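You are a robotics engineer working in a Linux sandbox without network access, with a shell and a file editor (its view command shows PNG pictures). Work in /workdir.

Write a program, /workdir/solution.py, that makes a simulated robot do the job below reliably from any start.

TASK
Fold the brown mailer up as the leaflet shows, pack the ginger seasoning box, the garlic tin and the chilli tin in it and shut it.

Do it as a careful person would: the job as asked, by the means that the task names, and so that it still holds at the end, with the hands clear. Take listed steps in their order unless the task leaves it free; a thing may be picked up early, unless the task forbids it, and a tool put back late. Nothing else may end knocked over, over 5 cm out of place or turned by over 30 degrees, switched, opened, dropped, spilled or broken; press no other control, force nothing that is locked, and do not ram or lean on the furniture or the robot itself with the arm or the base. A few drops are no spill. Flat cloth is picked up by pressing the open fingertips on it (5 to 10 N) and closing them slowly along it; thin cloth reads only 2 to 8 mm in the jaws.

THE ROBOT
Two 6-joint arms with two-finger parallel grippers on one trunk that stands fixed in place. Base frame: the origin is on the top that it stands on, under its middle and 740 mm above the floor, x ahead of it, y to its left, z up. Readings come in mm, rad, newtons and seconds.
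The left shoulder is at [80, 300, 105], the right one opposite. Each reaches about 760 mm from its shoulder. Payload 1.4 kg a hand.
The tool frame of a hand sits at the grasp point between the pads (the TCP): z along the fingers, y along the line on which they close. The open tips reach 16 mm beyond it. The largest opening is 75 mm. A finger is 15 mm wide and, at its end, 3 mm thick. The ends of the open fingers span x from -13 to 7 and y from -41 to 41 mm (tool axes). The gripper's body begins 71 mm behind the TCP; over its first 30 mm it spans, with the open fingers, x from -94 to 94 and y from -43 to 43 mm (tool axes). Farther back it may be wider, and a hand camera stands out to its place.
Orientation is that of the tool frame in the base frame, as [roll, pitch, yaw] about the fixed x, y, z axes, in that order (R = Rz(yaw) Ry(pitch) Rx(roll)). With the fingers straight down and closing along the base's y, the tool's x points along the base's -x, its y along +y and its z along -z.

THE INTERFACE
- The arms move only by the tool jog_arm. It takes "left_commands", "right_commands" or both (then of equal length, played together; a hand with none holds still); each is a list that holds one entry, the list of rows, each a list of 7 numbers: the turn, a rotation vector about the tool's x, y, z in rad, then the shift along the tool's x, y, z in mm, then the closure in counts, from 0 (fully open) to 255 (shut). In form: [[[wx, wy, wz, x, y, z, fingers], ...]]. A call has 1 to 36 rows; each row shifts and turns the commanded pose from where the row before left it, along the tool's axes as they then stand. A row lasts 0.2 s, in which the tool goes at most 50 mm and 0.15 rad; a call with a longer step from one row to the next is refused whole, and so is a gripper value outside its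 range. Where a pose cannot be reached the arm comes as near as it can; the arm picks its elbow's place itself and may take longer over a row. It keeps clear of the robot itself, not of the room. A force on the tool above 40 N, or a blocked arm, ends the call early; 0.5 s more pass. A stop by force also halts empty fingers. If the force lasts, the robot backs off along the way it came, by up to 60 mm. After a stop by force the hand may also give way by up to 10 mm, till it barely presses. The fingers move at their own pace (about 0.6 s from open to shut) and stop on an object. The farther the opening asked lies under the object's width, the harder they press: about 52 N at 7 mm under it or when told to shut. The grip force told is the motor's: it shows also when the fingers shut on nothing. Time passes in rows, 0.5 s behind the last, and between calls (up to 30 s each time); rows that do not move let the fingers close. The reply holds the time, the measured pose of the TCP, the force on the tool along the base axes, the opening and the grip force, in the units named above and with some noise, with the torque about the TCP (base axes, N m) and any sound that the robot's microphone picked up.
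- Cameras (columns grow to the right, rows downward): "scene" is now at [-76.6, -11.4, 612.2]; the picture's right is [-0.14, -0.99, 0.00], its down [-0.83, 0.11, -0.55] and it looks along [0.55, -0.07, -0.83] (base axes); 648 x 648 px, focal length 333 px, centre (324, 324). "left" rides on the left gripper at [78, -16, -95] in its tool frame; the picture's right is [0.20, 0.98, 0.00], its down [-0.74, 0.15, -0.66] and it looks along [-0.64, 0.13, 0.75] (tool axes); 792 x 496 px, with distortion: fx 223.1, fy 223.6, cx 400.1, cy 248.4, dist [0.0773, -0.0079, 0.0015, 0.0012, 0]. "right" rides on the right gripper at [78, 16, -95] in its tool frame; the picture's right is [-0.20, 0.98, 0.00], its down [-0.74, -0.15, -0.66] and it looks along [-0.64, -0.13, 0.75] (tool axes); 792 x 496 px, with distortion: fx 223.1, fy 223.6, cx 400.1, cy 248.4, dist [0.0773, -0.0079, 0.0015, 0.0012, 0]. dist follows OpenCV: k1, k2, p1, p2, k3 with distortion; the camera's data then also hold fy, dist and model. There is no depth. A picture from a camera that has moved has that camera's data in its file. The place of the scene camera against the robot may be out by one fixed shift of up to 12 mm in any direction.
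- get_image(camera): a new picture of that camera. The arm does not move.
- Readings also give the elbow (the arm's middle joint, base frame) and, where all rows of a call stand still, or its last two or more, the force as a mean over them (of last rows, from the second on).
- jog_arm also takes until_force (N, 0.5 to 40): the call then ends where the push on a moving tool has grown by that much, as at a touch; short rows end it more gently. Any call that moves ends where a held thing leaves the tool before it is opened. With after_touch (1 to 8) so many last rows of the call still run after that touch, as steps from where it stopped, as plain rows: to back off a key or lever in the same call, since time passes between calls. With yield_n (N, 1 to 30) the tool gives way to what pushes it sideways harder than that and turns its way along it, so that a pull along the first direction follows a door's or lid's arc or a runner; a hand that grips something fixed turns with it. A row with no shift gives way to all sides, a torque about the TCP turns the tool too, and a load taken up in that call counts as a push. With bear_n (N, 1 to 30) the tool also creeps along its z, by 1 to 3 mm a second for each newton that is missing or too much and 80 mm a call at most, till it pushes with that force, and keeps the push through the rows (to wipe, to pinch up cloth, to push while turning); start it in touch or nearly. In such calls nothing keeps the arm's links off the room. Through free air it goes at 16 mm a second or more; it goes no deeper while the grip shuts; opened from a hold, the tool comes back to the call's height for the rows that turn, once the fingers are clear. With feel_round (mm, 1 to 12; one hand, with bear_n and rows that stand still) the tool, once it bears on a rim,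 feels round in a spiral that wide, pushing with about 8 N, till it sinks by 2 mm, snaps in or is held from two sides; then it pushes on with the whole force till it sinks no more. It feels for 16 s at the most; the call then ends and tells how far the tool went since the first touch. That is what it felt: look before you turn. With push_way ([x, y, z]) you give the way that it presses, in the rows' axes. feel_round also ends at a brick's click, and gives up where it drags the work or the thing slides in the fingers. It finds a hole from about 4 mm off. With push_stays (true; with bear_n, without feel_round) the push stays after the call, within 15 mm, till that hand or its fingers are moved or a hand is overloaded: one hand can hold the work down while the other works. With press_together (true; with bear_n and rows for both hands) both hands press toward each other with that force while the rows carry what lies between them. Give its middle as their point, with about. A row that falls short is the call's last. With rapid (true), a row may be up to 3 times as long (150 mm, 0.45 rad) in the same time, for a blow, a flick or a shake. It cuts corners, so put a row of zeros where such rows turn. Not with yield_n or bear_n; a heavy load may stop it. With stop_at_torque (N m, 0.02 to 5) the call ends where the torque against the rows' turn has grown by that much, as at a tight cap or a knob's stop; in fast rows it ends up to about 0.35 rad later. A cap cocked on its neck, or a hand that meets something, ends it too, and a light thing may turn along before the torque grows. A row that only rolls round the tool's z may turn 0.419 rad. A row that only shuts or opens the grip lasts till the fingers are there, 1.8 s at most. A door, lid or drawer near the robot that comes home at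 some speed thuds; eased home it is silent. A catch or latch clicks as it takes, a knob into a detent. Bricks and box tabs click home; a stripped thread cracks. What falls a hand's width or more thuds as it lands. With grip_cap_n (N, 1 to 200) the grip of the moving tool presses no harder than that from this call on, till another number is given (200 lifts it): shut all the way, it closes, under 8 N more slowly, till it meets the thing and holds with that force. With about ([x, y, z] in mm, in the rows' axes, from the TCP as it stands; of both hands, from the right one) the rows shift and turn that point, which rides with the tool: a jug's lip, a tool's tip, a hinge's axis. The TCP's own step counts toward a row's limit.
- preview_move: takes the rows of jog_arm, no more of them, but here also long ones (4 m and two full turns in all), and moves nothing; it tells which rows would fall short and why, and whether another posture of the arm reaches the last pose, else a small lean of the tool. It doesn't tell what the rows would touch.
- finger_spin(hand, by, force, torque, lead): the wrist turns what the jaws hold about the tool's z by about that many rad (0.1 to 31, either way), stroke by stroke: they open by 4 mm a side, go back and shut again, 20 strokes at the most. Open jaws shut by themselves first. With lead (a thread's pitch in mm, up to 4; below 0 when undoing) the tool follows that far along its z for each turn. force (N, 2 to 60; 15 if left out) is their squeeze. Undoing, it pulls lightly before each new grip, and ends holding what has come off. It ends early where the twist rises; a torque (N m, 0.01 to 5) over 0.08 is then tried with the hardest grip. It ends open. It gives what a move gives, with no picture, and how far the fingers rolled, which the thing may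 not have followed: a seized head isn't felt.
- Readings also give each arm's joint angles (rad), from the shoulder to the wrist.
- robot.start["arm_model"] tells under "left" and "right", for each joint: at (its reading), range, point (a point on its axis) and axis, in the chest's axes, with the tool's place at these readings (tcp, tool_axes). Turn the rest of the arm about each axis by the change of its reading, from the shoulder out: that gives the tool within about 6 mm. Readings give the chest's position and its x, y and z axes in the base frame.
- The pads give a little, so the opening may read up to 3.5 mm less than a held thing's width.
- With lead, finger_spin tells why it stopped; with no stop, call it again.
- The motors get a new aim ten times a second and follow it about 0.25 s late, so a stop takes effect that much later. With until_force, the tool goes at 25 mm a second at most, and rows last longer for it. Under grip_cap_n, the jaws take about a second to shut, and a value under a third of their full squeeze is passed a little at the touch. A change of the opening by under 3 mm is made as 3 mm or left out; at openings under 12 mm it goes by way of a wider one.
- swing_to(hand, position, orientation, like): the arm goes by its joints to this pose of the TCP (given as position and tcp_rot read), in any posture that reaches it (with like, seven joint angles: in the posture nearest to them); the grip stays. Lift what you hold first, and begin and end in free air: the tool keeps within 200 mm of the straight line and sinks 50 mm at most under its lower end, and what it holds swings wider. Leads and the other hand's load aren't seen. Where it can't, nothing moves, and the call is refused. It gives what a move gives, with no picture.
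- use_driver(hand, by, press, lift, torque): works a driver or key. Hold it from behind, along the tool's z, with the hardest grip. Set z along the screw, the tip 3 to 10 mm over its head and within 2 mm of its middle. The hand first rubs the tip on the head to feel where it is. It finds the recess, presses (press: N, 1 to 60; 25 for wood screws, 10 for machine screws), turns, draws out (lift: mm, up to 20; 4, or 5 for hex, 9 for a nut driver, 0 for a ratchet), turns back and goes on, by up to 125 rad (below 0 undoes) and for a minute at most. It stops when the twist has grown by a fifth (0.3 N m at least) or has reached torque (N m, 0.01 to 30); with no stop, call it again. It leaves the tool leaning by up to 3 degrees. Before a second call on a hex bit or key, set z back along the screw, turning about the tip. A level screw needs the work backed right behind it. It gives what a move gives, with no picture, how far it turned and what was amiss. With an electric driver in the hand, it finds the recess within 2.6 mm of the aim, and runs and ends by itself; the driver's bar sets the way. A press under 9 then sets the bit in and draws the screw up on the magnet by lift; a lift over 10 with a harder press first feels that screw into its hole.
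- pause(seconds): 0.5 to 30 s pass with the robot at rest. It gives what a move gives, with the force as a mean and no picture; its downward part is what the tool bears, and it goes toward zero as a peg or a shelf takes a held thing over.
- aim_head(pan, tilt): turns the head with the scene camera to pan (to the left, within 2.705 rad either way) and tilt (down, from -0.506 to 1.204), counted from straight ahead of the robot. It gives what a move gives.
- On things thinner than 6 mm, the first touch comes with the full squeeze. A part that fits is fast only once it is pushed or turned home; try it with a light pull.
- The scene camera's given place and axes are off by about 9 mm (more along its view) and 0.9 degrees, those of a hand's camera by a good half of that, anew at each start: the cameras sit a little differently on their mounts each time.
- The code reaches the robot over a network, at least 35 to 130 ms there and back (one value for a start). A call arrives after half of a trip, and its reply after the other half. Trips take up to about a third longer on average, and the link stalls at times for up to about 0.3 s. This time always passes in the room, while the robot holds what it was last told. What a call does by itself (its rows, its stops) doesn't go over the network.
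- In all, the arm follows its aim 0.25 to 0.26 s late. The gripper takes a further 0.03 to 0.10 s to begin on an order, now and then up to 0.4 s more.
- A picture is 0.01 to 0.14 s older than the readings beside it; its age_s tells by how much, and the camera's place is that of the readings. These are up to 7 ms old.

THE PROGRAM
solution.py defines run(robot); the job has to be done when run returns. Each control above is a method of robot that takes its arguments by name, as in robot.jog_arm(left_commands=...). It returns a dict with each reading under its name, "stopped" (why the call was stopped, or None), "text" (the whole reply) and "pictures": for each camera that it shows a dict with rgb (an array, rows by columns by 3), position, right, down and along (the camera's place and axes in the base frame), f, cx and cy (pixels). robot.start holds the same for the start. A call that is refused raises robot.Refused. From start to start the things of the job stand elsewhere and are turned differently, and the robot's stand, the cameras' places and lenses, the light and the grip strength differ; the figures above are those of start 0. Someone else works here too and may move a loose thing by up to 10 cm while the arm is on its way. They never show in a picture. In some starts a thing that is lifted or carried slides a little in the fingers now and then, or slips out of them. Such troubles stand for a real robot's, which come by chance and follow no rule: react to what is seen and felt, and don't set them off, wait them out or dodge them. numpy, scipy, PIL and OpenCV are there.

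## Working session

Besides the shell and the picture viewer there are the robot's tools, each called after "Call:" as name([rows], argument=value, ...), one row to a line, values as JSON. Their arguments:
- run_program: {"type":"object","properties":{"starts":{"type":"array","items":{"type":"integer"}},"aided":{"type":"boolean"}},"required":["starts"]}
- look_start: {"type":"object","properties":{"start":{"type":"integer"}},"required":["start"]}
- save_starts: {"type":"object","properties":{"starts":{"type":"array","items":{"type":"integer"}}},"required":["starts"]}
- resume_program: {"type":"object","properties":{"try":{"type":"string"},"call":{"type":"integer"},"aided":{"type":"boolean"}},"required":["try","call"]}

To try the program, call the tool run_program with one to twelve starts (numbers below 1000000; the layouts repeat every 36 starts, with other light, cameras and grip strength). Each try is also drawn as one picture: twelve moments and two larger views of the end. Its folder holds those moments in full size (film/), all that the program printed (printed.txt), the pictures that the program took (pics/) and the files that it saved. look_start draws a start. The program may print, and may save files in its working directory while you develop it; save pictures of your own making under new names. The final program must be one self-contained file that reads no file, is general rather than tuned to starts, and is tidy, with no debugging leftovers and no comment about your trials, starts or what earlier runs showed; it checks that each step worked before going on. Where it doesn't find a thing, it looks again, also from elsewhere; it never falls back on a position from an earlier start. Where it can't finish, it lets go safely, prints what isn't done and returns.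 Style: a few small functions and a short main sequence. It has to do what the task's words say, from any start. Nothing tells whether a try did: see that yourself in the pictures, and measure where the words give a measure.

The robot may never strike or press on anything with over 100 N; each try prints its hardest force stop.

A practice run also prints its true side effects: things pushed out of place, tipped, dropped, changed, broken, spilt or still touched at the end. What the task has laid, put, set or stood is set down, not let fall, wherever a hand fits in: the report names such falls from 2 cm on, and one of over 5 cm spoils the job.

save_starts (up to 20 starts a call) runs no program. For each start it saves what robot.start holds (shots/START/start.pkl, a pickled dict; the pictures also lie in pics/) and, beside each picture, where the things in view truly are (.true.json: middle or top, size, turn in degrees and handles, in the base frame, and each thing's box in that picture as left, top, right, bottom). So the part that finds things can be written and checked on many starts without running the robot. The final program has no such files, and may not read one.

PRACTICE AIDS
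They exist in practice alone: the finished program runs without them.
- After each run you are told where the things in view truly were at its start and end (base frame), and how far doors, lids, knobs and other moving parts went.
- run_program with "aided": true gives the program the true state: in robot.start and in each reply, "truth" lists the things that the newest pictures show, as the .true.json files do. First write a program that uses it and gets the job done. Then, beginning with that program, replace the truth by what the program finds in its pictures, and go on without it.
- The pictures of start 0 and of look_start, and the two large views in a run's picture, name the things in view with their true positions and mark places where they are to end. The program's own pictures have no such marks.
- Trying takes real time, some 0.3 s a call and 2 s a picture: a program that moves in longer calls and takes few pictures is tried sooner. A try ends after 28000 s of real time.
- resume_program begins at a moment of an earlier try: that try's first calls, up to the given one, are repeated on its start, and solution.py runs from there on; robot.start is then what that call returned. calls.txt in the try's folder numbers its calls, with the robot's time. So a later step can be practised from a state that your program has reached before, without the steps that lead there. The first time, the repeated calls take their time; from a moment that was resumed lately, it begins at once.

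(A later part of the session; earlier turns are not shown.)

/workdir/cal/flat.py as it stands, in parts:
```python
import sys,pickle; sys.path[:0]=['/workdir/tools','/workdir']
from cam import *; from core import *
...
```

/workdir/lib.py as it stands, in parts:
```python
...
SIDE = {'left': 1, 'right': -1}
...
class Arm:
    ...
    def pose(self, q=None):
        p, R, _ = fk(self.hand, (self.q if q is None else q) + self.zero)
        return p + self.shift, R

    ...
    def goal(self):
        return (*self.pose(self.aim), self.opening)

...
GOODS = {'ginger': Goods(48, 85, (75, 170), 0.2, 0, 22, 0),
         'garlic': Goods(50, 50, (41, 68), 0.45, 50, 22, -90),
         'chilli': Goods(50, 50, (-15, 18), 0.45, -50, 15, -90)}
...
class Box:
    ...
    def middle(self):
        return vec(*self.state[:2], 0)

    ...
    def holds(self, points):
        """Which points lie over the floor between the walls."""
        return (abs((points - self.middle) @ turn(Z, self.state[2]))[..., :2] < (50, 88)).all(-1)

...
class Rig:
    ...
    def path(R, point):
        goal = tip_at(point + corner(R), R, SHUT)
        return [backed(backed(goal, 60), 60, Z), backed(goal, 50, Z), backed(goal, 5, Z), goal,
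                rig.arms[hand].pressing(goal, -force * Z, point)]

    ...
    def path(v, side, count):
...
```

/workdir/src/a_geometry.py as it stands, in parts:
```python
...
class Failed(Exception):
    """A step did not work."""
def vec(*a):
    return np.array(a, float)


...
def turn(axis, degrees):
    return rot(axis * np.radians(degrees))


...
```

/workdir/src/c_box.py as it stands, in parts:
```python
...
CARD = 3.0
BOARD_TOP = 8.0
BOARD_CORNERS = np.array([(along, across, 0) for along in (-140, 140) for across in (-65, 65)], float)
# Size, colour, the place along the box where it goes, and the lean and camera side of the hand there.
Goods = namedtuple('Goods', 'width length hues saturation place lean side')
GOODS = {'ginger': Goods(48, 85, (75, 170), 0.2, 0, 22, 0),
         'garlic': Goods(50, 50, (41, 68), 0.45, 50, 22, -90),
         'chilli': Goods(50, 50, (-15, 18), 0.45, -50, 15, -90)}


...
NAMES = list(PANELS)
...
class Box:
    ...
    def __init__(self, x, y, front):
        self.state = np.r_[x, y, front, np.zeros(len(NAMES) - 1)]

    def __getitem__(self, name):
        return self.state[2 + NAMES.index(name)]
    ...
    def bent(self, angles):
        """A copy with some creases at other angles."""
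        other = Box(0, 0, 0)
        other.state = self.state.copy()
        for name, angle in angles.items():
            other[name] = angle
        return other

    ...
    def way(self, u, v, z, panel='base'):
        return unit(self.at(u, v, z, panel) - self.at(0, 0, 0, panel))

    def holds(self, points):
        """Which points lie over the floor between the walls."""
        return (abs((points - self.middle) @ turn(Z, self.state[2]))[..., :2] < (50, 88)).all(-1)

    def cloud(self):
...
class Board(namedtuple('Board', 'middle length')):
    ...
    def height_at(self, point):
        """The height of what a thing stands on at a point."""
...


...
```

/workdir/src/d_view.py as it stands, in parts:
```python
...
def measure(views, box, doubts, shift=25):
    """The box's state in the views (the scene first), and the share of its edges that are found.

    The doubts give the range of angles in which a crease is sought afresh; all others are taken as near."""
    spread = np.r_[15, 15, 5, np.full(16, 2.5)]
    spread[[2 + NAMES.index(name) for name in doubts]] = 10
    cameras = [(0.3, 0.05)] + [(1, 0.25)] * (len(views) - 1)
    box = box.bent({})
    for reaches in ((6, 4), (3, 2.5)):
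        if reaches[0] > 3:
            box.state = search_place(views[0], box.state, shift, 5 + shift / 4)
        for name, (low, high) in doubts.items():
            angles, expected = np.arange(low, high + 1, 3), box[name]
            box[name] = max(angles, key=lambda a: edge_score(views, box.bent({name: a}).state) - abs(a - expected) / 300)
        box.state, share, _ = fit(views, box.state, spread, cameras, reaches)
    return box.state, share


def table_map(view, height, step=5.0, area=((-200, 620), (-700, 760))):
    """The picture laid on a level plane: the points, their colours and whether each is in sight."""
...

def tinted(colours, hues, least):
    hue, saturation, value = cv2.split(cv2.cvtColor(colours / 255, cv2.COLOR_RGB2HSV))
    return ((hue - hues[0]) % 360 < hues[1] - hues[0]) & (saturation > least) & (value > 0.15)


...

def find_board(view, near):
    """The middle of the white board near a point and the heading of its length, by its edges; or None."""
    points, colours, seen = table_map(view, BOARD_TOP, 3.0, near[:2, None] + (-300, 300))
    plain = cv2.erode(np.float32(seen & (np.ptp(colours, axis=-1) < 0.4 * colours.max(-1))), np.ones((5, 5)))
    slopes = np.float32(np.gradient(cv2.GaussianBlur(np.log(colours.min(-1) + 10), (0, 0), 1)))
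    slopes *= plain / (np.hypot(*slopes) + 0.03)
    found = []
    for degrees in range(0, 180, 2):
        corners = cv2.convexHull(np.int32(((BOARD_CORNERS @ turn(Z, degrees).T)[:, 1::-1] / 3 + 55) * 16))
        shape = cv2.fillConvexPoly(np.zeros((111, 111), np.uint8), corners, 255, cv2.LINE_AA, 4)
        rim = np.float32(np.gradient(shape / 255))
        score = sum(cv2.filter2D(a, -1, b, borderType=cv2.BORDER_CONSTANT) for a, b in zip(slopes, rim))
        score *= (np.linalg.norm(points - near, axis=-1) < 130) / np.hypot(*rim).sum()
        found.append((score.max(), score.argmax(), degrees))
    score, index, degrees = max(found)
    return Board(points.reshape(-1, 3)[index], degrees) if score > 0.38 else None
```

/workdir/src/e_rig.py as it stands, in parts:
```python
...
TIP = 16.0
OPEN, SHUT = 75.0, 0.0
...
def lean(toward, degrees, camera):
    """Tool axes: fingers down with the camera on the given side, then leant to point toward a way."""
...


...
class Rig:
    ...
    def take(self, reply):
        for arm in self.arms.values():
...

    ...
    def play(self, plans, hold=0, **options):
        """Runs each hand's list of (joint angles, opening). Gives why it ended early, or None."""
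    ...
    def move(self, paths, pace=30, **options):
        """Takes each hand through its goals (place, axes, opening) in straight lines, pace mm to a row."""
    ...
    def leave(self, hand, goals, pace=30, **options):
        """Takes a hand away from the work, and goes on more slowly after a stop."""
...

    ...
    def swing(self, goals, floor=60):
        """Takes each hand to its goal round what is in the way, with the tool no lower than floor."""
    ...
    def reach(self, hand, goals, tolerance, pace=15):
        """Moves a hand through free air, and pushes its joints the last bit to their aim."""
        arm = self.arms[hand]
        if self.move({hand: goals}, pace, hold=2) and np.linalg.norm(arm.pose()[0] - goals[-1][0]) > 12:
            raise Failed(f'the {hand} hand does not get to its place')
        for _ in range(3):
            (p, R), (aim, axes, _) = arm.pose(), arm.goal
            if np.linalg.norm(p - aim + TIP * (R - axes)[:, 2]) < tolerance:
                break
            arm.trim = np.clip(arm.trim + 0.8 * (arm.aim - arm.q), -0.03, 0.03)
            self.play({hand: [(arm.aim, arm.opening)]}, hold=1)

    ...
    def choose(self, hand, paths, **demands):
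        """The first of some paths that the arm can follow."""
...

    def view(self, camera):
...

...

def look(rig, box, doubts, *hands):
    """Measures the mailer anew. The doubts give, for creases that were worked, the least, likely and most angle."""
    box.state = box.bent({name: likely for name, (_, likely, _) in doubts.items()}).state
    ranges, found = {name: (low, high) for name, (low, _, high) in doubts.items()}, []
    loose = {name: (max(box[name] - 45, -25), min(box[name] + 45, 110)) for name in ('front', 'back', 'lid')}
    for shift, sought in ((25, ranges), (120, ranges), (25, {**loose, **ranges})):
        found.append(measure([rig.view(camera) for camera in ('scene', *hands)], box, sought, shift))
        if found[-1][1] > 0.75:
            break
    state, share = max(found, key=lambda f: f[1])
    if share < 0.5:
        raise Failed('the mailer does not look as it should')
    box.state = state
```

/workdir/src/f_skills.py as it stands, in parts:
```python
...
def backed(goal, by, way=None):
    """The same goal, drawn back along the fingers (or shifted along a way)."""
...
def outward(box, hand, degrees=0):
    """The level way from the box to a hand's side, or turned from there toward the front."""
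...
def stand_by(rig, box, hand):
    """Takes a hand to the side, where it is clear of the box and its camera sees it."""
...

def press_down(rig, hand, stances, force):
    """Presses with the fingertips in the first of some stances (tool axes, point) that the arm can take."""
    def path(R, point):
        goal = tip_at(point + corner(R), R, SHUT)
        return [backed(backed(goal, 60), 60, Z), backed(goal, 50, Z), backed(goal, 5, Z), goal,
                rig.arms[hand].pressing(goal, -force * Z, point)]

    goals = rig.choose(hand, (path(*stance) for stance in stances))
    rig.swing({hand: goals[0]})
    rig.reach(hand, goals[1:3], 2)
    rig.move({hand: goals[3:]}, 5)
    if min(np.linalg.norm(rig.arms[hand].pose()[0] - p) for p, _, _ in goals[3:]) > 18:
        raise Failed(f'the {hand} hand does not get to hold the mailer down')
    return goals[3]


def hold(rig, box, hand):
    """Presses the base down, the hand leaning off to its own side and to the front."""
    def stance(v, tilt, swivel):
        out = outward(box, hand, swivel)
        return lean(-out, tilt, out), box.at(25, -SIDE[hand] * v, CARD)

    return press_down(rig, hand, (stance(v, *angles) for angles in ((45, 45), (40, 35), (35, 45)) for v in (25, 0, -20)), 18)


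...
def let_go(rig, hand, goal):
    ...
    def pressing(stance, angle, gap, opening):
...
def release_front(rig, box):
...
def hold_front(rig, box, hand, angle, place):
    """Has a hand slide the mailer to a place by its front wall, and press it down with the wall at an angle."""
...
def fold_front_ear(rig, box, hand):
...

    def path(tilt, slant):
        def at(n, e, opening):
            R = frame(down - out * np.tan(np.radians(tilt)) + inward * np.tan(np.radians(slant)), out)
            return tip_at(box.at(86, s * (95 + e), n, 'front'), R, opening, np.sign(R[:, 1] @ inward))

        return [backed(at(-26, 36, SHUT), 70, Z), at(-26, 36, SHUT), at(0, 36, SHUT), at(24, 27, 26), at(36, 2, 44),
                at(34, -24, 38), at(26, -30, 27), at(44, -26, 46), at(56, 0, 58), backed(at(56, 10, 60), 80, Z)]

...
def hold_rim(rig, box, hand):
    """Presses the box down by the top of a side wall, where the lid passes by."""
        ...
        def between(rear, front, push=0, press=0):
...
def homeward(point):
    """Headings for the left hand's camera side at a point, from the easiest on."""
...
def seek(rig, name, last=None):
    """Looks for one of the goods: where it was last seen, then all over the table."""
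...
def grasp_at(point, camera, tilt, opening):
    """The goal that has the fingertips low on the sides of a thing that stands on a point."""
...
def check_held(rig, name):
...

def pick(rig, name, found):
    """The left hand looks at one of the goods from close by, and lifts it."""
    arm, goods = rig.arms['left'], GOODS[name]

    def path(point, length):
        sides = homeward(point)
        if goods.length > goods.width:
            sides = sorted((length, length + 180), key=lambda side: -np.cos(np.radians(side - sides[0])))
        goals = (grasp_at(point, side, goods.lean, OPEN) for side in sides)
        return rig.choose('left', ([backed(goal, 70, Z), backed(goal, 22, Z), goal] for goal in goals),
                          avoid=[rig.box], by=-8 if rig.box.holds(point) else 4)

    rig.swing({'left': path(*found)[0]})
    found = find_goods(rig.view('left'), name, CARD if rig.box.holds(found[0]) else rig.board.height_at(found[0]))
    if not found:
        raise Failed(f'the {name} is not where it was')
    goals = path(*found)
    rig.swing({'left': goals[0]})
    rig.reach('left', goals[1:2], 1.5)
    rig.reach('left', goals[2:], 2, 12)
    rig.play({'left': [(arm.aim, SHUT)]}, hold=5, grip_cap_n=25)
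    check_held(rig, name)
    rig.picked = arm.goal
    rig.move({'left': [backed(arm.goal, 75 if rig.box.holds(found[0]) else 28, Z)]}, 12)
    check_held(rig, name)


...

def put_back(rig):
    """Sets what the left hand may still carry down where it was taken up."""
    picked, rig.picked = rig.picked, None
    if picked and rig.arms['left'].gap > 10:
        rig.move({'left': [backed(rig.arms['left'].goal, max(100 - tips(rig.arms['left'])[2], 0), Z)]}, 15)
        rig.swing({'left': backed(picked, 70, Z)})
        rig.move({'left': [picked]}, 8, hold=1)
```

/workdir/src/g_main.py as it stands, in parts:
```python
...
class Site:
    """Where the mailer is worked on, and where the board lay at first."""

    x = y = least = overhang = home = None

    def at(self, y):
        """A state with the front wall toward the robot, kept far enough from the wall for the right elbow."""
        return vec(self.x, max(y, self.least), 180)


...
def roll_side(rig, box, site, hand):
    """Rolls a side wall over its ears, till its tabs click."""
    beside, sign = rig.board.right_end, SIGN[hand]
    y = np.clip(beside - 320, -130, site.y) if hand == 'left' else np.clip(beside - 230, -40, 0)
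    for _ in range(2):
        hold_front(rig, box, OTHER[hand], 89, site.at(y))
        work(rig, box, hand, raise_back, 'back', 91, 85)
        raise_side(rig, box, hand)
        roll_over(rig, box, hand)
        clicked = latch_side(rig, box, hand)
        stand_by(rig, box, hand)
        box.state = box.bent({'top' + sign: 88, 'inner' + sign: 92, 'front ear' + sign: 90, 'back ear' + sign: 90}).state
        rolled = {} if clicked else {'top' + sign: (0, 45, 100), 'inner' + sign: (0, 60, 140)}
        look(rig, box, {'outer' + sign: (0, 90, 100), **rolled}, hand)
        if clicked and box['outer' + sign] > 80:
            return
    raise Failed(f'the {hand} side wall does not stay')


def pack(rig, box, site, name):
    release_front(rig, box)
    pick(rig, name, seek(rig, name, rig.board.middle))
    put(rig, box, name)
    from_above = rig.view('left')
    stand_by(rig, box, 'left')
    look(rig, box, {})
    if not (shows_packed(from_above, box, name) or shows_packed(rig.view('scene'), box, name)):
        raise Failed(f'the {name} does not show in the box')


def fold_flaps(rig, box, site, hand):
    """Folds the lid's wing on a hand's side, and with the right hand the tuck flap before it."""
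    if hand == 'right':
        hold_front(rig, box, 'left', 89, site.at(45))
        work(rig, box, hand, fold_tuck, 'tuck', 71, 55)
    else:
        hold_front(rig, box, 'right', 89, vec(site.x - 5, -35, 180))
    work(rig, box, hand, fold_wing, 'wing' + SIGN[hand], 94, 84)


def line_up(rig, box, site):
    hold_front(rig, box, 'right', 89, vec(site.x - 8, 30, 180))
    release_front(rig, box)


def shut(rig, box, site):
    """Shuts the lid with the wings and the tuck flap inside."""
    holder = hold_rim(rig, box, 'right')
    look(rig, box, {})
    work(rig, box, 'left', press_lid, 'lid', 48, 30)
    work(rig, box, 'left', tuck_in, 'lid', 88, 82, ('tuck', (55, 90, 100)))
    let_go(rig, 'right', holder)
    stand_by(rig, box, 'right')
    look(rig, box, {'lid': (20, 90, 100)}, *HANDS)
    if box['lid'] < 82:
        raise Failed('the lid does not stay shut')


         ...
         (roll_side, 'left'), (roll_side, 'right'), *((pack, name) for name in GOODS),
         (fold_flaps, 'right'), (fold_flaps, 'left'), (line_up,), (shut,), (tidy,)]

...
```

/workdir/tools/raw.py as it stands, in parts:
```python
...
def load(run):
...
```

```bash
cd /workdir; cat src/a_geometry.py | sed -n 1,70p; grep -n "def pressing" -A14 src/b_arm.py; cat > /tmp/geval3.py <<'EOF'
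import sys; sys.path.insert(0,'/workdir')
from lib import *
import pickle,collections
D=pickle.load(open('/tmp/gdata.pkl','rb'))
print(len(D),collections.Counter((d['cam'],d['tag'][:5]) for d in D)); print(D[0]['T'])
x,y=np.meshgrid(np.arange(-80,470,2.),np.arange(-400,760,2.),indexing='ij'); points=np.dstack([x,y,0*x+20])
TONES={'ginger':(72,190),'garlic':(53.5,82),'chilli':(-10,31)}
for name in GOODS:
  for sat in (.2,.3):
    pos=[];neg=[]
    for d in D:
        if d['cam']!='scene' or d['box']['outer+']<80 or d['box']['lid']>20: continue
        h,s,v=cv2.split(cv2.cvtColor(np.float32(d['col'])/255,cv2.COLOR_RGB2HSV)); a,b=TONES[name]
        ins=d['box'].holds(points)
        if d['vis'][ins].mean()<.97: continue
        m=((h+20*s-a)%360<b-a)&(v>.12)&(s>sat)&d['vis']&ins
        m=cv2.morphologyEx(np.uint8(m),cv2.MORPH_CLOSE,np.ones((5,5)))
        n,lab,st,cen=cv2.connectedComponentsWithStats(m)
        area=st[1:,4].max(initial=0)*4/(GOODS[name].width*GOODS[name].length)
        t=d['T'].get(name)
        if t and d['box'].holds(vec(*t['centre'])):
            c=points[lab==1+st[1:,4].argmax()].mean(0) if n>1 else np.zeros(3)
            pos.append((area,*(c-t['centre'])[:2],d['id']))
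        else: neg.append((area,d['id']))
    pos.sort(); neg.sort()
    print(name,sat,len(pos),len(neg),'pos',[(round(p[0],2),p[3]) for p in pos[:3]],round(pos[-1][0],2),'dx',np.percentile([p[1] for p in pos],(0,50,100)).round(),'dy',np.percentile([p[2] for p in pos],(0,50,100)).round(),'neg',[(round(p[0],2),p[1]) for p in neg[-3:]])
EOF
python3 /tmp/geval3.py
```

```text
"""Folds a roll-end mailer from its flat blank, packs three goods in it and shuts it."""
import re
from collections import namedtuple
from contextlib import suppress

import cv2
import numpy as np
from scipy.ndimage import map_coordinates
from scipy.spatial import cKDTree
from scipy.spatial.transform import Rotation

# ---------------------------------------------------------------- geometry

X, Y, Z = np.eye(3)
HANDS = ('left', 'right')
SIDE = {'left': 1, 'right': -1}
OTHER = {'left': 'right', 'right': 'left'}


class Failed(Exception):
    """A step did not work."""


def vec(*a):
    return np.array(a, float)


def unit(v):
    return v / (np.linalg.norm(v, axis=-1, keepdims=True) + 1e-12)


def rot(v):
    return cv2.Rodrigues(np.asarray(v, float))[0]


def turn(axis, degrees):
    return rot(axis * np.radians(degrees))


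def log(R):
    return Rotation.from_matrix(R).as_rotvec()


def heading(degrees):
    return turn(Z, degrees)[:, 0]


def frame(z, x):
    """Tool axes with the fingers along z and the camera side toward x."""
    z = unit(z)
    y = unit(np.cross(z, x))
    return np.column_stack([np.cross(y, z), y, z])


def solve(residuals, x, scales, robust=slice(None)):
    """Gauss-Newton steps; residuals beyond the scale of a step count for little."""
    for scale in scales:
        r = residuals(x)
        J = np.stack([(residuals(x + d * 1e-3) - r) / 1e-3 for d in np.eye(len(x))], 1)
        w = np.ones(len(r))
        w[robust] = 1 / (1 + (r[robust] / scale) ** 2)
        x = x - np.linalg.solve(J.T @ (J * w[:, None]), J.T @ (w * r))
    return x


103:    def pressing(self, goal, force, point):
104-        """What to ask of the soft joints so that the hand stays at a goal while it pushes at a point."""
105-        p, R, opening = goal
106-        q, lever = self.joints(p, R)[0], R.T @ (point - p)
107-        moved = np.array([a + A @ lever for a, A in map(self.pose, q + 1e-4 * np.eye(6))])
108-        p, R = self.pose(q + (moved - point) @ force * 1e4 / STIFFNESS)
109-        return p + SAG * force[2] * Z, R, opening
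110-
111-    def camera_in_tool(self):
112-        return self.mount[0] + self.error[9:12], self.mount[1] @ rot(np.radians(self.error[12:]))
113-
114-    def camera(self, q=None):
115-        """Place of the hand camera and its axes (rows: right, down, along)."""
116-        (p, R), (place, axes) = self.pose(q), self.camera_in_tool()
117-        return p + R @ place, axes @ R.T
349 Counter({('left', 'look_'): 127, ('scene', 'pack_'): 65, ('left', 'pick'): 46, ('scene', 'make_'): 36, ('scene', 'drag_'): 30, ('left', 'pack_'): 29, ('scene', 'pack'): 16})
{'ginger': {'name': 'ginger seasoning box', 'centre': [303.0, 116.0, 17.0], 'size': [85.0, 48.0, 17.0], 'yaw': 104.0, 'tilt': 0, 'foot_top_z': [8.0, 25.0]}, 'garlic': {'name': 'garlic tin', 'centre': [216.0, 94.0, 17.0], 'size': [50.0, 50.0, 17.0], 'yaw': 104.0, 'tilt': 0, 'foot_top_z': [8.0, 25.0]}, 'chilli': {'name': 'chilli tin', 'centre': [128.0, 72.0, 17.0], 'size': [50.0, 50.0, 17.0], 'yaw': 104.0, 'tilt': 0, 'foot_top_z': [8.0, 25.0]}}
ginger 0.2 64 17 pos [(np.float64(0.63), '053_112:0436'), (np.float64(0.63), '053_112:0444'), (np.float64(0.64), '053_112:0428')] 0.99 dx [-8.  7. 11.] dy [-7. -1.  3.] neg [(np.float64(0.0), '053_108:0683'), (np.float64(0.0), '053_108:0684'), (np.float64(0.0), '053_122:0395')]
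ginger 0.3 64 17 pos [(np.float64(0.63), '053_112:0435'), (np.float64(0.63), '053_112:0436'), (np.float64(0.63), '053_112:0444')] 0.99 dx [-8.  7. 11.] dy [-7. -1.  3.] neg [(np.float64(0.0), '053_108:0683'), (np.float64(0.0), '053_108:0684'), (np.float64(0.0), '053_122:0395')]
garlic 0.2 48 33 pos [(np.float64(0.71), '053_112:0402'), (np.float64(0.72), '053_112:0412'), (np.float64(0.73), '053_112:0429')] 1.57 dx [-4.  1.  5.] dy [-4.  8. 27.] neg [(np.float64(0.64), '053_141:0376'), (np.float64(0.89), '/048_42:0435'), (np.float64(0.92), '/048_42:0434')]
garlic 0.3 48 33 pos [(np.float64(0.71), '053_112:0402'), (np.float64(0.72), '053_112:0412'), (np.float64(0.73), '053_112:0429')] 1.53 dx [-2.  1.  5.] dy [-4.  5. 26.] neg [(np.float64(0.61), '053_141:0376'), (np.float64(0.77), '/048_42:0434'), (np.float64(0.82), '/048_42:0435')]
chilli 0.2 13 68 pos [(np.float64(0.78), '053_111:0460'), (np.float64(0.81), '053_127:0446'), (np.float64(0.84), '053_115:0453')] 0.94 dx [-4. -1.  4.] dy [-2.  1.  2.] neg [(np.float64(0.0), '053_135:0468'), (np.float64(0.0), '053_112:0445'), (np.float64(0.0), '053_115:0414')]
chilli 0.3 13 68 pos [(np.float64(0.78), '053_111:0460'), (np.float64(0.81), '053_127:0446'), (np.float64(0.84), '053_115:0453')] 0.94 dx [-4. -1.  4.] dy [-2.  1.  2.] neg [(np.float64(0.0), '053_135:0468'), (np.float64(0.0), '053_112:0445'), (np.float64(0.0), '053_115:0414')]
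```

```bash
cd /workdir; cat > /tmp/geval4.py <<'EOF'
import sys; sys.path.insert(0,'/workdir')
from lib import *
import pickle,collections
D=pickle.load(open('/tmp/gdata.pkl','rb'))
x,y=np.meshgrid(np.arange(-80,470,2.),np.arange(-400,760,2.),indexing='ij'); points=np.dstack([x,y,0*x+20])
seen=set(); ims=[]
for d in D[::-1]:
    run=d['id'].split(':')[0]
    if d['cam']!='scene' or d['box']['outer+']<80 or d['box']['lid']>20 or run in seen: continue
    ins=d['box'].holds(points)
    if d['vis'][ins].mean()<.97: continue
    seen.add(run)
    h,s,v=cv2.split(cv2.cvtColor(np.float32(d['col'])/255,cv2.COLOR_RGB2HSV)); tone=h+20*s
    o=f"{d['id']:14}"
    rest=ins.copy()
    for n in GOODS:
        t=d['T'].get(n)
        if t and d['box'].holds(vec(*t['centre'])):
            r=np.linalg.norm(points[...,:2]-t['centre'][:2],axis=-1); m=r<17; rest&=r>(52 if n=='ginger' else 34)
            o+=f" {n[:2]} h{np.median(h[m]):.0f} s{np.median(s[m]):.2f} v{np.median(v[m]):.2f} t{np.median(tone[m]):.0f}"
    print(o,'card',np.percentile(h[rest],(20,50,80)).round(),np.median(s[rest]).round(2),np.percentile(tone[rest],(20,50,80)).round())
    i,j=np.int32((d['box'].middle[:2]-(-80,-400))/2)
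    ims.append(cv2.resize(np.uint8(d['col'][i-35:i+35,j-55:j+55][::-1,::-1]),None,fx=2,fy=2))
while len(ims)%5: ims.append(0*ims[0])
cv2.imwrite('out/a.png',np.vstack([np.hstack(ims[k:k+5]) for k in range(0,len(ims),5)])[...,::-1])
EOF
python3 /tmp/geval4.py
```

```text
053_141:0442   gi h89 s0.51 v0.36 t100 ga h41 s0.86 v0.55 t57 ch h10 s0.86 v0.47 t26 card [29. 34. 35.] 0.61 [44. 46. 47.]
053_139:0479   gi h96 s0.32 v0.51 t103 ga h44 s0.81 v0.69 t60 ch h8 s0.73 v0.59 t23 card [31. 33. 35.] 0.48 [42. 43. 44.]
053_135:0503   gi h102 s0.43 v0.51 t110 ga h45 s0.79 v0.82 t60 ch h9 s0.82 v0.67 t24 card [31. 33. 34.] 0.48 [42. 43. 44.]
053_131:0437   gi h97 s0.43 v0.33 t105 ga h42 s0.86 v0.49 t59 ch h9 s0.79 v0.36 t25 card [30. 34. 35.] 0.59 [43. 45. 46.]
053_127:0446   gi h88 s0.50 v0.30 t97 ga h40 s0.88 v0.54 t57 ch h8 s0.91 v0.33 t25 card [28. 31. 33.] 0.63 [42. 44. 46.]
053_124:0484   gi h98 s0.34 v0.58 t105 ga h45 s0.81 v0.72 t62 ch h9 s0.69 v0.66 t24 card [34. 36. 37.] 0.45 [44. 45. 46.]
053_122:0496   gi h94 s0.37 v0.56 t102 ga h45 s0.84 v0.70 t62 ch h9 s0.79 v0.73 t25 card [34. 37. 40.] 0.46 [45. 47. 48.]
053_115:0453   gi h90 s0.44 v0.27 t98 ga h40 s0.88 v0.43 t57 ch h8 s0.83 v0.32 t24 card [27. 31. 34.] 0.61 [40. 43. 46.]
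053_112:0445   gi h102 s0.51 v0.14 t112 ga h40 s0.85 v0.27 t57 card [28. 34. 37.] 0.61 [41. 46. 50.]
053_111:0460   gi h89 s0.56 v0.18 t101 ga h37 s0.89 v0.33 t54 ch h8 s0.90 v0.25 t25 card [24. 31. 33.] 0.67 [39. 44. 47.]
053_108:0684   card [36. 37. 39.] 0.4 [45. 46. 47.]
/048_69:0433   gi h91 s0.36 v0.53 t98 ga h42 s0.84 v0.69 t59 ch h9 s0.79 v0.63 t25 card [31. 33. 34.] 0.54 [43. 44. 45.]
/048_63:0437   card [32. 33. 34.] 0.52 [42. 43. 44.]
/048_57:0426   gi h96 s0.40 v0.43 t104 ga h44 s0.83 v0.65 t60 ch h9 s0.82 v0.48 t25 card [33. 35. 37.] 0.57 [45. 46. 47.]
/048_56:0420   gi h91 s0.34 v0.45 t99 ga h43 s0.85 v0.56 t60 ch h8 s0.77 v0.55 t24 card [32. 35. 37.] 0.5 [44. 45. 46.]
/048_53:0406   card [31. 32. 33.] 0.59 [43. 44. 45.]
/048_42:0491   gi h80 s0.43 v0.37 t89 ga h40 s0.86 v0.49 t57 ch h9 s0.84 v0.42 t25 card [31. 34. 36.] 0.53 [43. 45. 46.]
```

View /workdir/out/a.png

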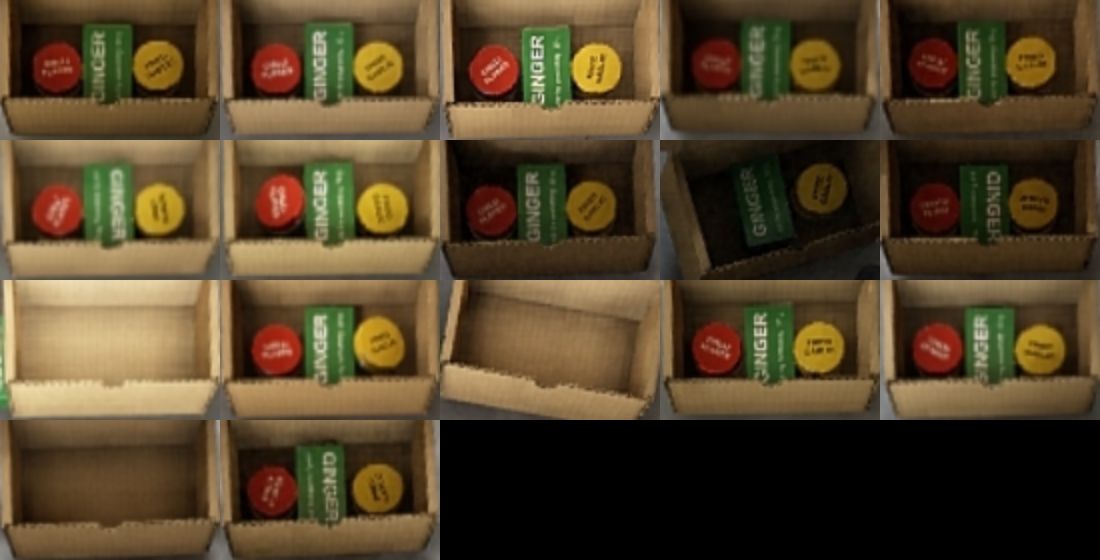

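```bash
cd /workdir; sed -i "s/for sat in (.2,.3):/for sat in ((.2,) if name=='ginger' else (.5,.6,.65,.7)):/; s/(round(p\[0\],2),p\[3\]) for p in pos\[:3\]/(float(round(p[0],2)),p[3]) for p in pos[:2]/; s/(round(p\[0\],2),p\[1\]) for p in neg\[-3:\]/(float(round(p[0],2)),p[1]) for p in neg[-2:]/" /tmp/geval3.py; python3 /tmp/geval3.py | tail -9
```

```text
ginger 0.2 64 17 pos [(0.63, '053_112:0436'), (0.63, '053_112:0444')] 0.99 dx [-8.  7. 11.] dy [-7. -1.  3.] neg [(0.0, '053_108:0684'), (0.0, '053_122:0395')]
garlic 0.5 48 33 pos [(0.61, '053_111:0427'), (0.62, '053_111:0426')] 1.11 dx [-4.  2.  5.] dy [-4.  1. 12.] neg [(0.32, '/048_42:0435'), (0.45, '053_141:0376')]
garlic 0.6 48 33 pos [(0.61, '053_111:0427'), (0.62, '053_111:0426')] 1.08 dx [-3.  2.  4.] dy [-4. -1.  5.] neg [(0.17, '053_141:0376'), (0.22, '/048_42:0435')]
garlic 0.65 48 33 pos [(0.61, '053_111:0427'), (0.62, '053_111:0426')] 1.08 dx [-3.  2.  4.] dy [-4. -1.  5.] neg [(0.1, '053_127:0376'), (0.11, '053_141:0376')]
garlic 0.7 48 33 pos [(0.61, '053_111:0427'), (0.62, '053_111:0426')] 1.08 dx [-4.  1.  4.] dy [-4. -1.  4.] neg [(0.09, '053_127:0376'), (0.1, '053_141:0376')]
chilli 0.5 13 68 pos [(0.78, '053_111:0460'), (0.81, '053_127:0446')] 0.94 dx [-4. -1.  4.] dy [-2.  1.  2.] neg [(0.0, '053_135:0462'), (0.0, '053_135:0468')]
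chilli 0.6 13 68 pos [(0.78, '053_111:0460'), (0.8, '053_127:0446')] 0.93 dx [-4. -1.  4.] dy [-2.  1.  2.] neg [(0.0, '053_141:0408'), (0.0, '053_141:0409')]
chilli 0.65 13 68 pos [(0.74, '053_124:0484'), (0.77, '053_122:0496')] 0.91 dx [-4. -1.  4.] dy [-2.  1.  3.] neg [(0.0, '053_141:0408'), (0.0, '053_141:0409')]
chilli 0.7 13 68 pos [(0.69, '053_124:0484'), (0.7, '053_122:0496')] 0.89 dx [-5. -1.  4.] dy [-2.  1.  3.] neg [(0.0, '053_141:0408'), (0.0, '053_141:0409')]
```

```bash
cd /workdir; for d in runs/053_start*; do echo -n "$d "; grep -h " hold_rim " $d/log.txt | cut -d'|' -f1 | awk '{print $3,$4,$5}' | tail -n +2 | head -4 | tail -2 | tr '\n' ' '; grep -h " hold_rim " $d/log.txt | head -1 | cut -d'|' -f2 | cut -c1-22; done; for d in runs/053_start11*; do grep -h " fold_back R" $d/log.txt | cut -d'|' -f1 | head -4 | tail -2| tr '\n' ' '; echo; done; sed -n 1,102p src/b_arm.py | grep -n "STIFFNESS\|SAG" | head -3
```

```text
runs/053_start108 runs/053_start111 R(266,-69,69) e(-1,0,-2) F(1,-1,1) R(266,-69,61) e(-2,14,14) F(1,-6,19)  T(267,25,2)179 fr?90 
runs/053_start112 runs/053_start115 R(271,-64,71) e(-1,0,0) F(-1,0,0) R(270,-65,62) e(-2,14,16) F(0,-3,17)  T(270,30,2)180 fr?90 
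runs/053_start122 R(269,-68,70) e(0,0,-1) F(2,0,-1) R(267,-71,61) e(-2,12,15) F(-1,-2,11)  T(268,28,2)180 fr?90 
runs/053_start124 R(262,-67,70) e(1,1,-1) F(0,-1,0) R(261,-67,64) e(-1,15,18) F(1,-4,17)  T(261,27,2)180 fr?89 
runs/053_start127 R(273,-69,69) e(0,-1,-2) F(-2,-1,0) R(271,-69,63) e(-2,14,16) F(0,-2,17)  T(271,26,2)179 fr?90 
runs/053_start131 R(258,-77,45) e(-1,1,0) F(0,-1,1) R(244,-109,166) e(-1,-5,-4) F(0,0,1)  T(253,33,2)181 fr?90 
runs/053_start135 R(270,-66,71) e(2,1,0) F(-2,0,-1) R(270,-67,70) e(2,0,-1) F(0,0,1)  T(270,26,2)180 fr?89 
runs/053_start139 R(257,-112,168) e(0,-1,-2) F(-1,1,0) R(248,-71,69) e(-1,0,-2) F(1,0,1)  T(255,27,2)180 fr?90 
runs/053_start141 R(272,-63,70) e(1,0,-1) F(0,-1,1) R(271,-63,64) e(-1,14,18) F(0,-8,18)  T(270,31,2)180 fr?90 
runs/053_start142 #180 fold_back R(274,-38,12) e(0,0,-1) F(0,0,1) g0   #181 fold_back R(269,-42,-1) e(24,30,26) F(-5,-7,27) g0   
#162 fold_back R(267,-44,-1) e(21,31,25) F(-7,-7,28) g0   #171 fold_back R(273,-41,11) e(0,-1,0) F(0,-1,-1) g0   
#173 fold_back R(310,-14,-2) e(26,27,27) F(-7,-6,27) g0   #182 fold_back R(314,-8,10) e(0,-1,-1) F(1,1,0) g0   
8:STIFFNESS = vec(250, 330, 330, 16, 15, 9) * 1000
9:SAG = 0.2
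```

```bash
cd /workdir; for d in runs/053_start*; do echo -n "${d#runs/053_start}: "; grep -h "LOOK" $d/log.txt | awk '{s=$5*100; if($4=="s25") printf "%d ", s; else printf "[%d] ", s}' | cut -c1-230; echo; done | grep -v '^$'
```

```text
108: 83 84 85 86 60 [59] 61 82 83 56 [56] 57 60 [56] 56 89 67 [62] 69 69 [70] 69 72 [70] 74 69 [70] 71 75 [73] 73 65 [63] 55 61 [62] 56 70 [72] 72 72 [71] 71 69 [69] 71 71 [71] 78 65 [66] 64 67 [63] 66 67 [68] 72 68 [70] 78 65 [63] 67 
111: 100 99 99 99 96 98 91 90 89 84 85 98 97 89 85 90 89 83 86 91 79 83 84 81 84 84 84 85 82 75 [73] 74 73 [76] 79 82 75 [73] 74 63 [66] 65 76 77 83 90 90 
112: 100 99 99 97 95 87 88 91 82 85 97 95 88 86 94 88 86 85 88 76 83 84 84 84 84 83 11 [17] 12 13 [18] 11 9 [18] 13 
115: 99 99 99 98 97 96 82 83 87 81 84 99 99 87 88 93 89 88 92 89 89 92 92 92 93 92 93 93 89 79 80 89 76 79 73 [73] 71 80 80 85 90 90 
122: 97 96 96 94 85 92 88 93 81 82 92 94 86 86 91 89 90 89 82 82 91 92 92 92 93 93 93 85 79 79 84 87 84 78 82 81 86 89 85 
124: 90 90 90 90 89 88 86 91 82 85 92 94 85 87 90 90 87 87 88 80 80 84 84 84 84 86 85 87 78 79 86 86 84 77 82 86 86 90 89 
127: 100 99 97 97 97 88 87 87 81 77 96 93 82 79 85 82 79 85 88 81 82 88 86 87 87 88 86 90 74 [77] 72 [72] 70 80 81 77 64 [62] 65 74 [73] 74 77 87 91 86 
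131: 98 91 75 [73] 73 96 82 88 86 77 81 95 97 86 85 91 88 78 86 88 75 [76] 89 90 86 85 87 89 87 89 76 77 85 84 79 70 [71] 69 74 [73] 74 71 [72] 74 39 [35] 39 46 [46] 49 51 [47] 52 60 [57] 65 0 [3] 1 0 [9] 0 0 [11] 0 
135: 96 97 96 98 95 90 91 89 94 88 87 97 91 82 81 91 82 84 92 89 86 92 91 92 91 93 92 91 84 77 84 84 83 81 74 [74] 75 83 83 88 89 86 
139: 99 95 86 92 98 87 93 91 86 85 98 95 86 87 90 86 83 86 90 76 90 90 91 91 91 91 91 92 91 81 83 89 83 86 72 [75] 76 85 85 37 [38] 38 50 [51] 60 56 [55] 53 36 [36] 37 51 [50] 54 52 [55] 54 35 [36] 36 51 [53] 54 52 [51] 50 34 [35] 34 5
141: 96 96 93 91 95 91 93 89 80 83 98 91 82 81 82 84 87 88 92 80 85 85 85 86 86 87 88 84 74 [75] 75 74 [77] 85 79 82 72 [71] 72 78 81 89 92 86 
142: 99 99 99 99 
```

```bash
cd /workdir; cat > /tmp/e1.py <<'EOF'
import sys; sys.path.insert(0,'/workdir/tools'); from ed import *
sub('src/c_box.py',[
("""# Size, colour, the place along the box where it goes, and the lean and camera side of the hand there.
Goods = namedtuple('Goods', 'width length hues saturation place lean side')
GOODS = {'ginger': Goods(48, 85, (75, 170), 0.2, 0, 22, 0),
         'garlic': Goods(50, 50, (41, 68), 0.45, 50, 22, -90),
         'chilli': Goods(50, 50, (-15, 18), 0.45, -50, 15, -90)}
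""","""Goods = namedtuple('Goods', 'width length tones saturation')
GOODS = {'ginger': Goods(48, 85, (72, 190), 0.2),
         'garlic': Goods(50, 50, (53.5, 82), 0.65),
         'chilli': Goods(50, 50, (-10, 31), 0.6)}
# A place along the box for one of the goods, with the lean and the camera's side of the hand that sets it there.
Berth = namedtuple('Berth', 'v lean side')
MIDDLE, ENDS = Berth(0, 22, 0), [Berth(50, 22, -90), Berth(-50, 15, -90)]
"""),
("""        self.state = np.r_[x, y, front, np.zeros(len(NAMES) - 1)]
""","""        self.state = np.r_[x, y, front, np.zeros(len(NAMES) - 1)]
        self.locked = set()  # the creases that the rolled side walls hold
"""),
("""        other.state = self.state.copy()
""","""        other.state, other.locked = self.state.copy(), self.locked
"""),
("""    def holds(self, points):
        \"\"\"Which points lie over the floor between the walls.\"\"\"
        return (abs((points - self.middle) @ turn(Z, self.state[2]))[..., :2] < (50, 88)).all(-1)
""","""    def lock(self, *names):
        self.state = self.bent(dict.fromkeys(names, 90)).state
        self.locked.update(names)

    def flat(self, points):
        \"\"\"The u and v of the base over which points lie.\"\"\"
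        return ((points - self.middle) @ turn(Z, self.state[2]))[..., :2]

    def holds(self, points):
        \"\"\"Which points lie over the floor between the walls.\"\"\"
        return (abs(self.flat(points)) < (50, 88)).all(-1)
""")])
sub('src/d_view.py',[
("""    spread[[2 + NAMES.index(name) for name in doubts]] = 10
""","""    doubts = {name: span for name, span in doubts.items() if name not in box.locked}
    spread[[2 + NAMES.index(name) for name in doubts]] = 10
    spread[[2 + NAMES.index(name) for name in box.locked]] = 0
""")])
between('src/d_view.py','def tinted(','def find_board(','''def tinted(colours, tones, least):
    """Where colours are saturated enough and have a tone in a range: the hue, raised a little by the saturation."""
    hue, saturation, value = cv2.split(cv2.cvtColor(colours / 255, cv2.COLOR_RGB2HSV))
    return ((hue + 20 * saturation - tones[0]) % 360 < tones[1] - tones[0]) & (saturation > least) & (value > 0.12)


def patches(mask, gap):
    """The outlines of the patches in a mask, with gaps of a few cells closed."""
    closed = cv2.morphologyEx(np.uint8(mask), cv2.MORPH_CLOSE, np.ones((gap, gap)))
    return cv2.findContours(closed, cv2.RETR_EXTERNAL, cv2.CHAIN_APPROX_NONE)[0]


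def find_goods(view, name, floor=BOARD_TOP):
    """Where one of the goods stands on a floor of some height, and the heading of its length; or None."""
    goods, step = GOODS[name], 2.0
    points, colours, seen = table_map(view, floor + 12, step, ((-80, 470), (-400, 760)))
    border, found = cv2.dilate(np.uint8(~seen), np.ones((3, 3))), []
    for least in (0.17, 0.25, 0.35, 0.5):
        for contour in patches(tinted(colours, goods.tones, least) & seen, 7):
            hull = cv2.convexHull(contour)[:, 0]
            if len(hull) > 3 and border[hull[:, 1], hull[:, 0]].mean() < 0.1:
                middle, sides, angle = cv2.minAreaRect(np.float32(points[hull[:, 1], hull[:, 0], :2]))
                fill = cv2.contourArea(contour) * step ** 2 / max(sides[0] * sides[1], 1)
                misfit = abs(vec(*sorted(sides)) - 3 - (goods.width, goods.length)).max() + 25 * max(0.8 - fill, 0)
                found.append((misfit, *middle, angle + 90 * (sides[1] > sides[0])))
    if found and min(found)[0] < 14:
        _, x, y, angle = min(found)
        return vec(x, y, floor), angle
    return None


def find_packed(view, box, name):
    """Where one of the goods shows between the box's walls, and the heading of the box; or None."""
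    goods, step = GOODS[name], 2.0
    points, colours, seen = table_map(view, 18, step, box.middle[:2, None] + (-120, 120))
    mask = tinted(colours, goods.tones + vec(-1.5, 0), goods.saturation) & seen & box.holds(points)
    for patch in map(cv2.moments, patches(mask, 5)):
        if patch['m00'] * step ** 2 > 0.35 * goods.width * goods.length:
            return points[0, 0] * (1, 1, 0) + step * vec(patch['m01'], patch['m10'], 0) / patch['m00'], box.state[2]
    return None


''')
between('src/e_rig.py','def look(rig, box','\n\n\n' if 0 else '    box.state = state\n','''def look(rig, box, doubts, *hands):
    """Measures the mailer anew. The doubts give, for creases that were worked, the least, likely and most angle.

    Where the likely state fits badly, it is sought farther off, as it was before, and with its walls in doubt."""
    def measured(start, sought, shift):
        return measure([rig.view(camera) for camera in ('scene', *hands)], start, sought, shift)

    expected = box.bent({name: likely for name, (_, likely, _) in doubts.items() if name not in box.locked})
    ranges = {name: (low, high) for name, (low, _, high) in doubts.items()}
    loose = {name: (max(box[name] - 45, -25), min(box[name] + 45, 110)) for name in ('front', 'back', 'lid')}
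    state, share = measured(expected, ranges, 25)
    for search in ((box, ranges, 120), (expected, ranges, 120), (expected, {**loose, **ranges}, 25)):
        if share < 0.7:
            other, better = measured(*search)
            if better > share + 0.09:
                state, share = other, better
    if share < 0.45:
        raise Failed('the mailer does not look as it should')
''')
sub('src/e_rig.py',[
("""            if np.linalg.norm(p - aim + TIP * (R - axes)[:, 2]) < tolerance:
                break
""","""            if np.linalg.norm(p - aim + TIP * (R - axes)[:, 2]) < tolerance or np.linalg.norm(arm.force) > 15:
                break
""")])
sub('src/f_skills.py',[
('''    """Presses with the fingertips in the first of some stances (tool axes, point) that the arm can take."""
''','''    """Presses with the fingertips in the first of some stances (tool axes, point) that the arm can take.

    Gives the goal of the touch; or None, with the hand drawn back, if nothing bears the fingertips there."""
'''),
("""    if min(np.linalg.norm(rig.arms[hand].pose()[0] - p) for p, _, _ in goals[3:]) > 18:
        raise Failed(f'the {hand} hand does not get to hold the mailer down')
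    return goals[3]
""","""    if bears(rig.arms[hand], *goals[3:]):
        return goals[3]
    let_go(rig, hand, goals[3])
    return None
"""),
("def press_down(",'''def bears(arm, touch, pressed):
    """Whether a hand that was sent on from a touch to a pressing goal is held up near the touch."""
    place = arm.pose()[0]
    return np.linalg.norm(place - touch[0]) < 20 and 2 * place[2] > touch[0][2] + pressed[0][2]


def press_down('''),
("""    return press_down(rig, hand, (stance(v, *angles) for angles in ((45, 45), (40, 35), (35, 45)) for v in (25, 0, -20)), 18)
""","""    stances = (stance(v, *angles) for angles in ((45, 45), (40, 35), (35, 45)) for v in (25, 0, -20))
    touch = press_down(rig, hand, stances, 18)
    if not touch:
        raise Failed(f'the {hand} hand does not get to hold the base down')
    return touch
"""),
("""    def path(tilt, slant):
        out, back = outward(box, hand), box.way(-1, 0, 0)
        return turn(np.cross(-out, Z), tilt) @ lean(back, slant, -back), box.at(0, -SIDE[hand] * 96, 66)

    return press_down(rig, hand, (path(tilt, slant) for tilt in (42, 32) for slant in (0, 15)), 12)
""","""    def stance(v, tilt, slant):
        out, back = outward(box, hand), box.way(-1, 0, 0)
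        return turn(np.cross(-out, Z), tilt) @ lean(back, slant, -back), box.at(0, -SIDE[hand] * v, 66)

    for v in (93.5, 90, 97):
        touch = press_down(rig, hand, (stance(v, tilt, slant) for tilt in (42, 32) for slant in (0, 15)), 12)
        if touch:
            return touch
        look(rig, box, {})
    raise Failed(f'the {hand} hand does not find the rim')
""")])
between('src/f_skills.py','def pick(','def put_back(','''def pick(rig, name, found, tilt):
    """The left hand comes down on one of the goods, looking twice whether it is still there, and lifts it."""
    arm, goods = rig.arms['left'], GOODS[name]

    def path(point, length):
        sides = homeward(point)
        if goods.length > goods.width:
            sides = sorted((length, length + 180), key=lambda side: -np.cos(np.radians(side - sides[0])))
        goals = (grasp_at(point, side, tilt, OPEN) for side in sides)
        return rig.choose('left', ([backed(goal, 70, Z), backed(goal, 26, Z), goal] for goal in goals), avoid=[rig.box], by=4)

    def sighted():
        return find_goods(rig.view('left'), name, rig.board.height_at(found[0]))

    rig.swing({'left': path(*found)[0]})
    found = sighted()
    if not found:
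        raise Failed(f'the {name} is not where it was')
    goals = path(*found)
    rig.swing({'left': goals[0]})
    rig.reach('left', goals[1:2], 1.5)
    if np.linalg.norm((sighted() or found)[0] - found[0]) > 8:
        raise Failed(f'the {name} has been moved')
    rig.reach('left', goals[2:], 2, 12)
    if arm.pose()[0][2] > goals[2][0][2] + 6:
        raise Failed(f'the fingers do not get down beside the {name}')
    rig.play({'left': [(arm.aim, SHUT)]}, hold=5, grip_cap_n=25)
    check_held(rig, name)
    rig.picked = arm.goal
    rig.move({'left': [backed(arm.goal, 28, Z)]}, 12)
    check_held(rig, name)


def over_floor(box, berth, u, v, up):
    """The goal for the left hand, turned as a berth needs it, at some height over a grasp on the box's floor."""
    return backed(grasp_at(box.at(u, v, CARD), box.state[2] + berth.side, berth.lean, SHUT), up, Z)


def put(rig, box, name, berth):
    """The left hand carries what it holds low to the box, over its wall, and sets it down in a berth."""
    def at(v, up):
        return over_floor(box, berth, 0, v, up)

    arm, wide = rig.arms['left'], berth.v + 7 * np.sign(berth.v)
    look(rig, box, {})
    rig.swing({'left': at(-175, 35)}, 50)
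    check_held(rig, name)
    rig.move({'left': [at(-175, 78), at(wide, 78)]}, 25)
    rig.reach('left', [at(wide, 55)], 2)
    check_held(rig, name)
    rig.reach('left', [at(wide, 6), at(berth.v, 5)], 2, 10)
    rig.move({'left': [at(berth.v, 0)]}, 5, hold=1)
    rig.move({'left': [(*arm.goal[:2], min(arm.gap + 8, GOODS[name].width + 7))]}, hold=2, grip_cap_n=200)
    rig.picked = None
    rig.move({'left': [(*at(berth.v, 85)[:2], arm.opening)]}, 15)


def slide(rig, box, berth, start, end):
    """The left hand's fingertips press on a thing that lies in or beside the box, and slide it from a (u, v) to another."""
    def at(place, up):
        return over_floor(box, berth, *place, up)

    def pressed(place):
        return rig.arms['left'].pressing(at(place, 11), -7 * Z, box.at(*place, 20))

    spot = np.clip(start, (-18, -57), (18, 57)) if abs(start[1]) < 90 else start
    end = spot + end - start
    rig.swing({'left': at((0, -175), 78)}, 50)
    rig.move({'left': [at(spot, 78)]}, 25)
    rig.reach('left', [at(spot, 32)], 2)
    rig.move({'left': [at(spot, 12), pressed(spot), pressed(end)]}, 6, hold=2)
    rig.leave('left', [at(end, 12), at(end, 85)], 12)


''')
between('src/g_main.py','def pack(','def fold_flaps(','''def pack(rig, box, site, name):
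    """Gets one of the goods into a berth. If it has slipped, it is slid into place or taken up anew."""
    berths = [MIDDLE] if name == 'ginger' else site.ends
    release_front(rig, box)
    for _ in range(5):
        found = find_packed(rig.view('scene'), box, name) or seek(rig, name, rig.board.middle)
        u, v = place = box.flat(found[0])
        berth = min(berths, key=lambda berth: abs(berth.v - v))
        if box.holds(found[0]):
            on_the_ginger = berth.v and abs(v) < 20
            if np.hypot(u, v - berth.v) < 17 or on_the_ginger:
                site.ends = [end for end in site.ends if end != berth]
                return
            slide(rig, box, berth, place, (0, berth.v))
        elif -165 < v < 0 and abs(u) < 100:
            slide(rig, box, MIDDLE, place, (35, -182))
        else:
            pick(rig, name, found, berths[0].lean)
            put(rig, box, name, berths[0])
        stand_by(rig, box, 'left')
        look(rig, box, {})
    raise Failed(f'the {name} does not get to its place in the box')


''')
sub('src/g_main.py',[
("""    x = y = least = overhang = home = None
""","""    x = y = least = overhang = home = None
    ends = ENDS  # the berths for tins that are still free
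"""),
("""def line_up(rig, box, site):
    hold_front(rig, box, 'right', 89, vec(site.x - 8, 30, 180))
    release_front(rig, box)


""",""),
("""    holder = hold_rim(rig, box, 'right')
""","""    place = vec(site.x - 8, 30, 180)
    if box['lid'] < 25 and any(abs(box.state[:3] - place) > (20, 20, 8)):
        hold_front(rig, box, 'right', 89, place)
    release_front(rig, box)
    holder = hold_rim(rig, box, 'right')
"""),
("(line_up,), ",""),
("""        if clicked and box['outer' + sign] > 80:
            return
""","""        if clicked and box['outer' + sign] > 80:
            box.lock(*(part + sign for part in ('front ear', 'back ear', 'outer', 'top', 'inner')), 'front', 'back')
            return
""")])
EOF
python3 /tmp/e1.py && python3 tools/build.py; grep -n "Site\b" -A4 src/g_main.py | head -8; grep -h "LOOK" runs/053_start{111,122,135,141}/log.txt | grep "ou[+-]:" | cut -c1-200
```

```text
5:class Site:
6-    """Where the mailer is worked on, and where the board lay at first."""
7-
8-    x = y = least = overhang = home = None
9-    ends = ENDS  # the berths for tins that are still free
--
214:    rig, site = Rig(robot), Site()
215-    try:
#314 t=506 LOOK s25 0.83 d(3,1,-1) ou-:90/90 | T(282,-19,2)179 fr=87 ba=88 li=-5 fe+=88 be+=85 fe-=90 be-?90 ou-=90 to-=89 in-=90 wi-?-6
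#352 t=579 LOOK s25 0.79 d(2,2,-1) ou+:88/90 | T(278,-2,2)181 t1 fr=89 ba=89 li=-5 fe+=90 be+?90 ou+?90 to+?91 in+=89 fe-=90 be-=90 ou-=90 to-=89 in-=90 wi-=-6
#346 t=523 LOOK s25 0.90 d(0,-2,0) ou-:87/90 | T(279,-129,2)179 fr=88 ba=88 fe+=88 be+=82 fe-?90 be-?90 ou-?90 to-=90 in-=89 wi-?-6
#385 t=598 LOOK s25 0.82 d(0,-1,0) ou+:89/90 | T(277,-41,3)180 t2 fr=89 ba=89 fe+=90 be+?90 ou+?90 to+=90 in+=89 fe-?90 be-=90 ou-=90 to-=90 in-=89 wi-=-6
#347 t=545 LOOK s25 0.84 d(-1,1,0) ou-:88/90 | T(285,-131,2)178 fr=88 ba=88 li=-4 fe+=94 be+=83 fe-?90 be-?90 ou-?90 to-=90 in-=89 wi-?-5
#385 t=619 LOOK s25 0.86 d(-2,1,0) ou+:89/90 | T(277,-44,3)182 t2 fr=89 ba=89 li=-4 fe+=90 be+?90 ou+?90 to+=90 in+=89 fe-?90 be-=90 ou-=90 to-=90 in-=89 wi-=-5
#300 t=513 LOOK s25 0.87 d(1,1,0) ou-:90/90 | T(283,-18,2)179 fr=88 ba=88 li=-6 fe+=90 be+=87 fe-?90 be-?90 ou-?90 to-=89 in-=90 wi-?-5
#338 t=588 LOOK s25 0.80 d(1,0,0) ou+:89/90 | T(279,-4,3)180 t2 fr=89 ba=89 li=-6 fe+=90 be+?90 ou+?90 to+=90 in+=89 fe-?90 be-=90 ou-=90 to-=89 in-=90 wi-=-5
```

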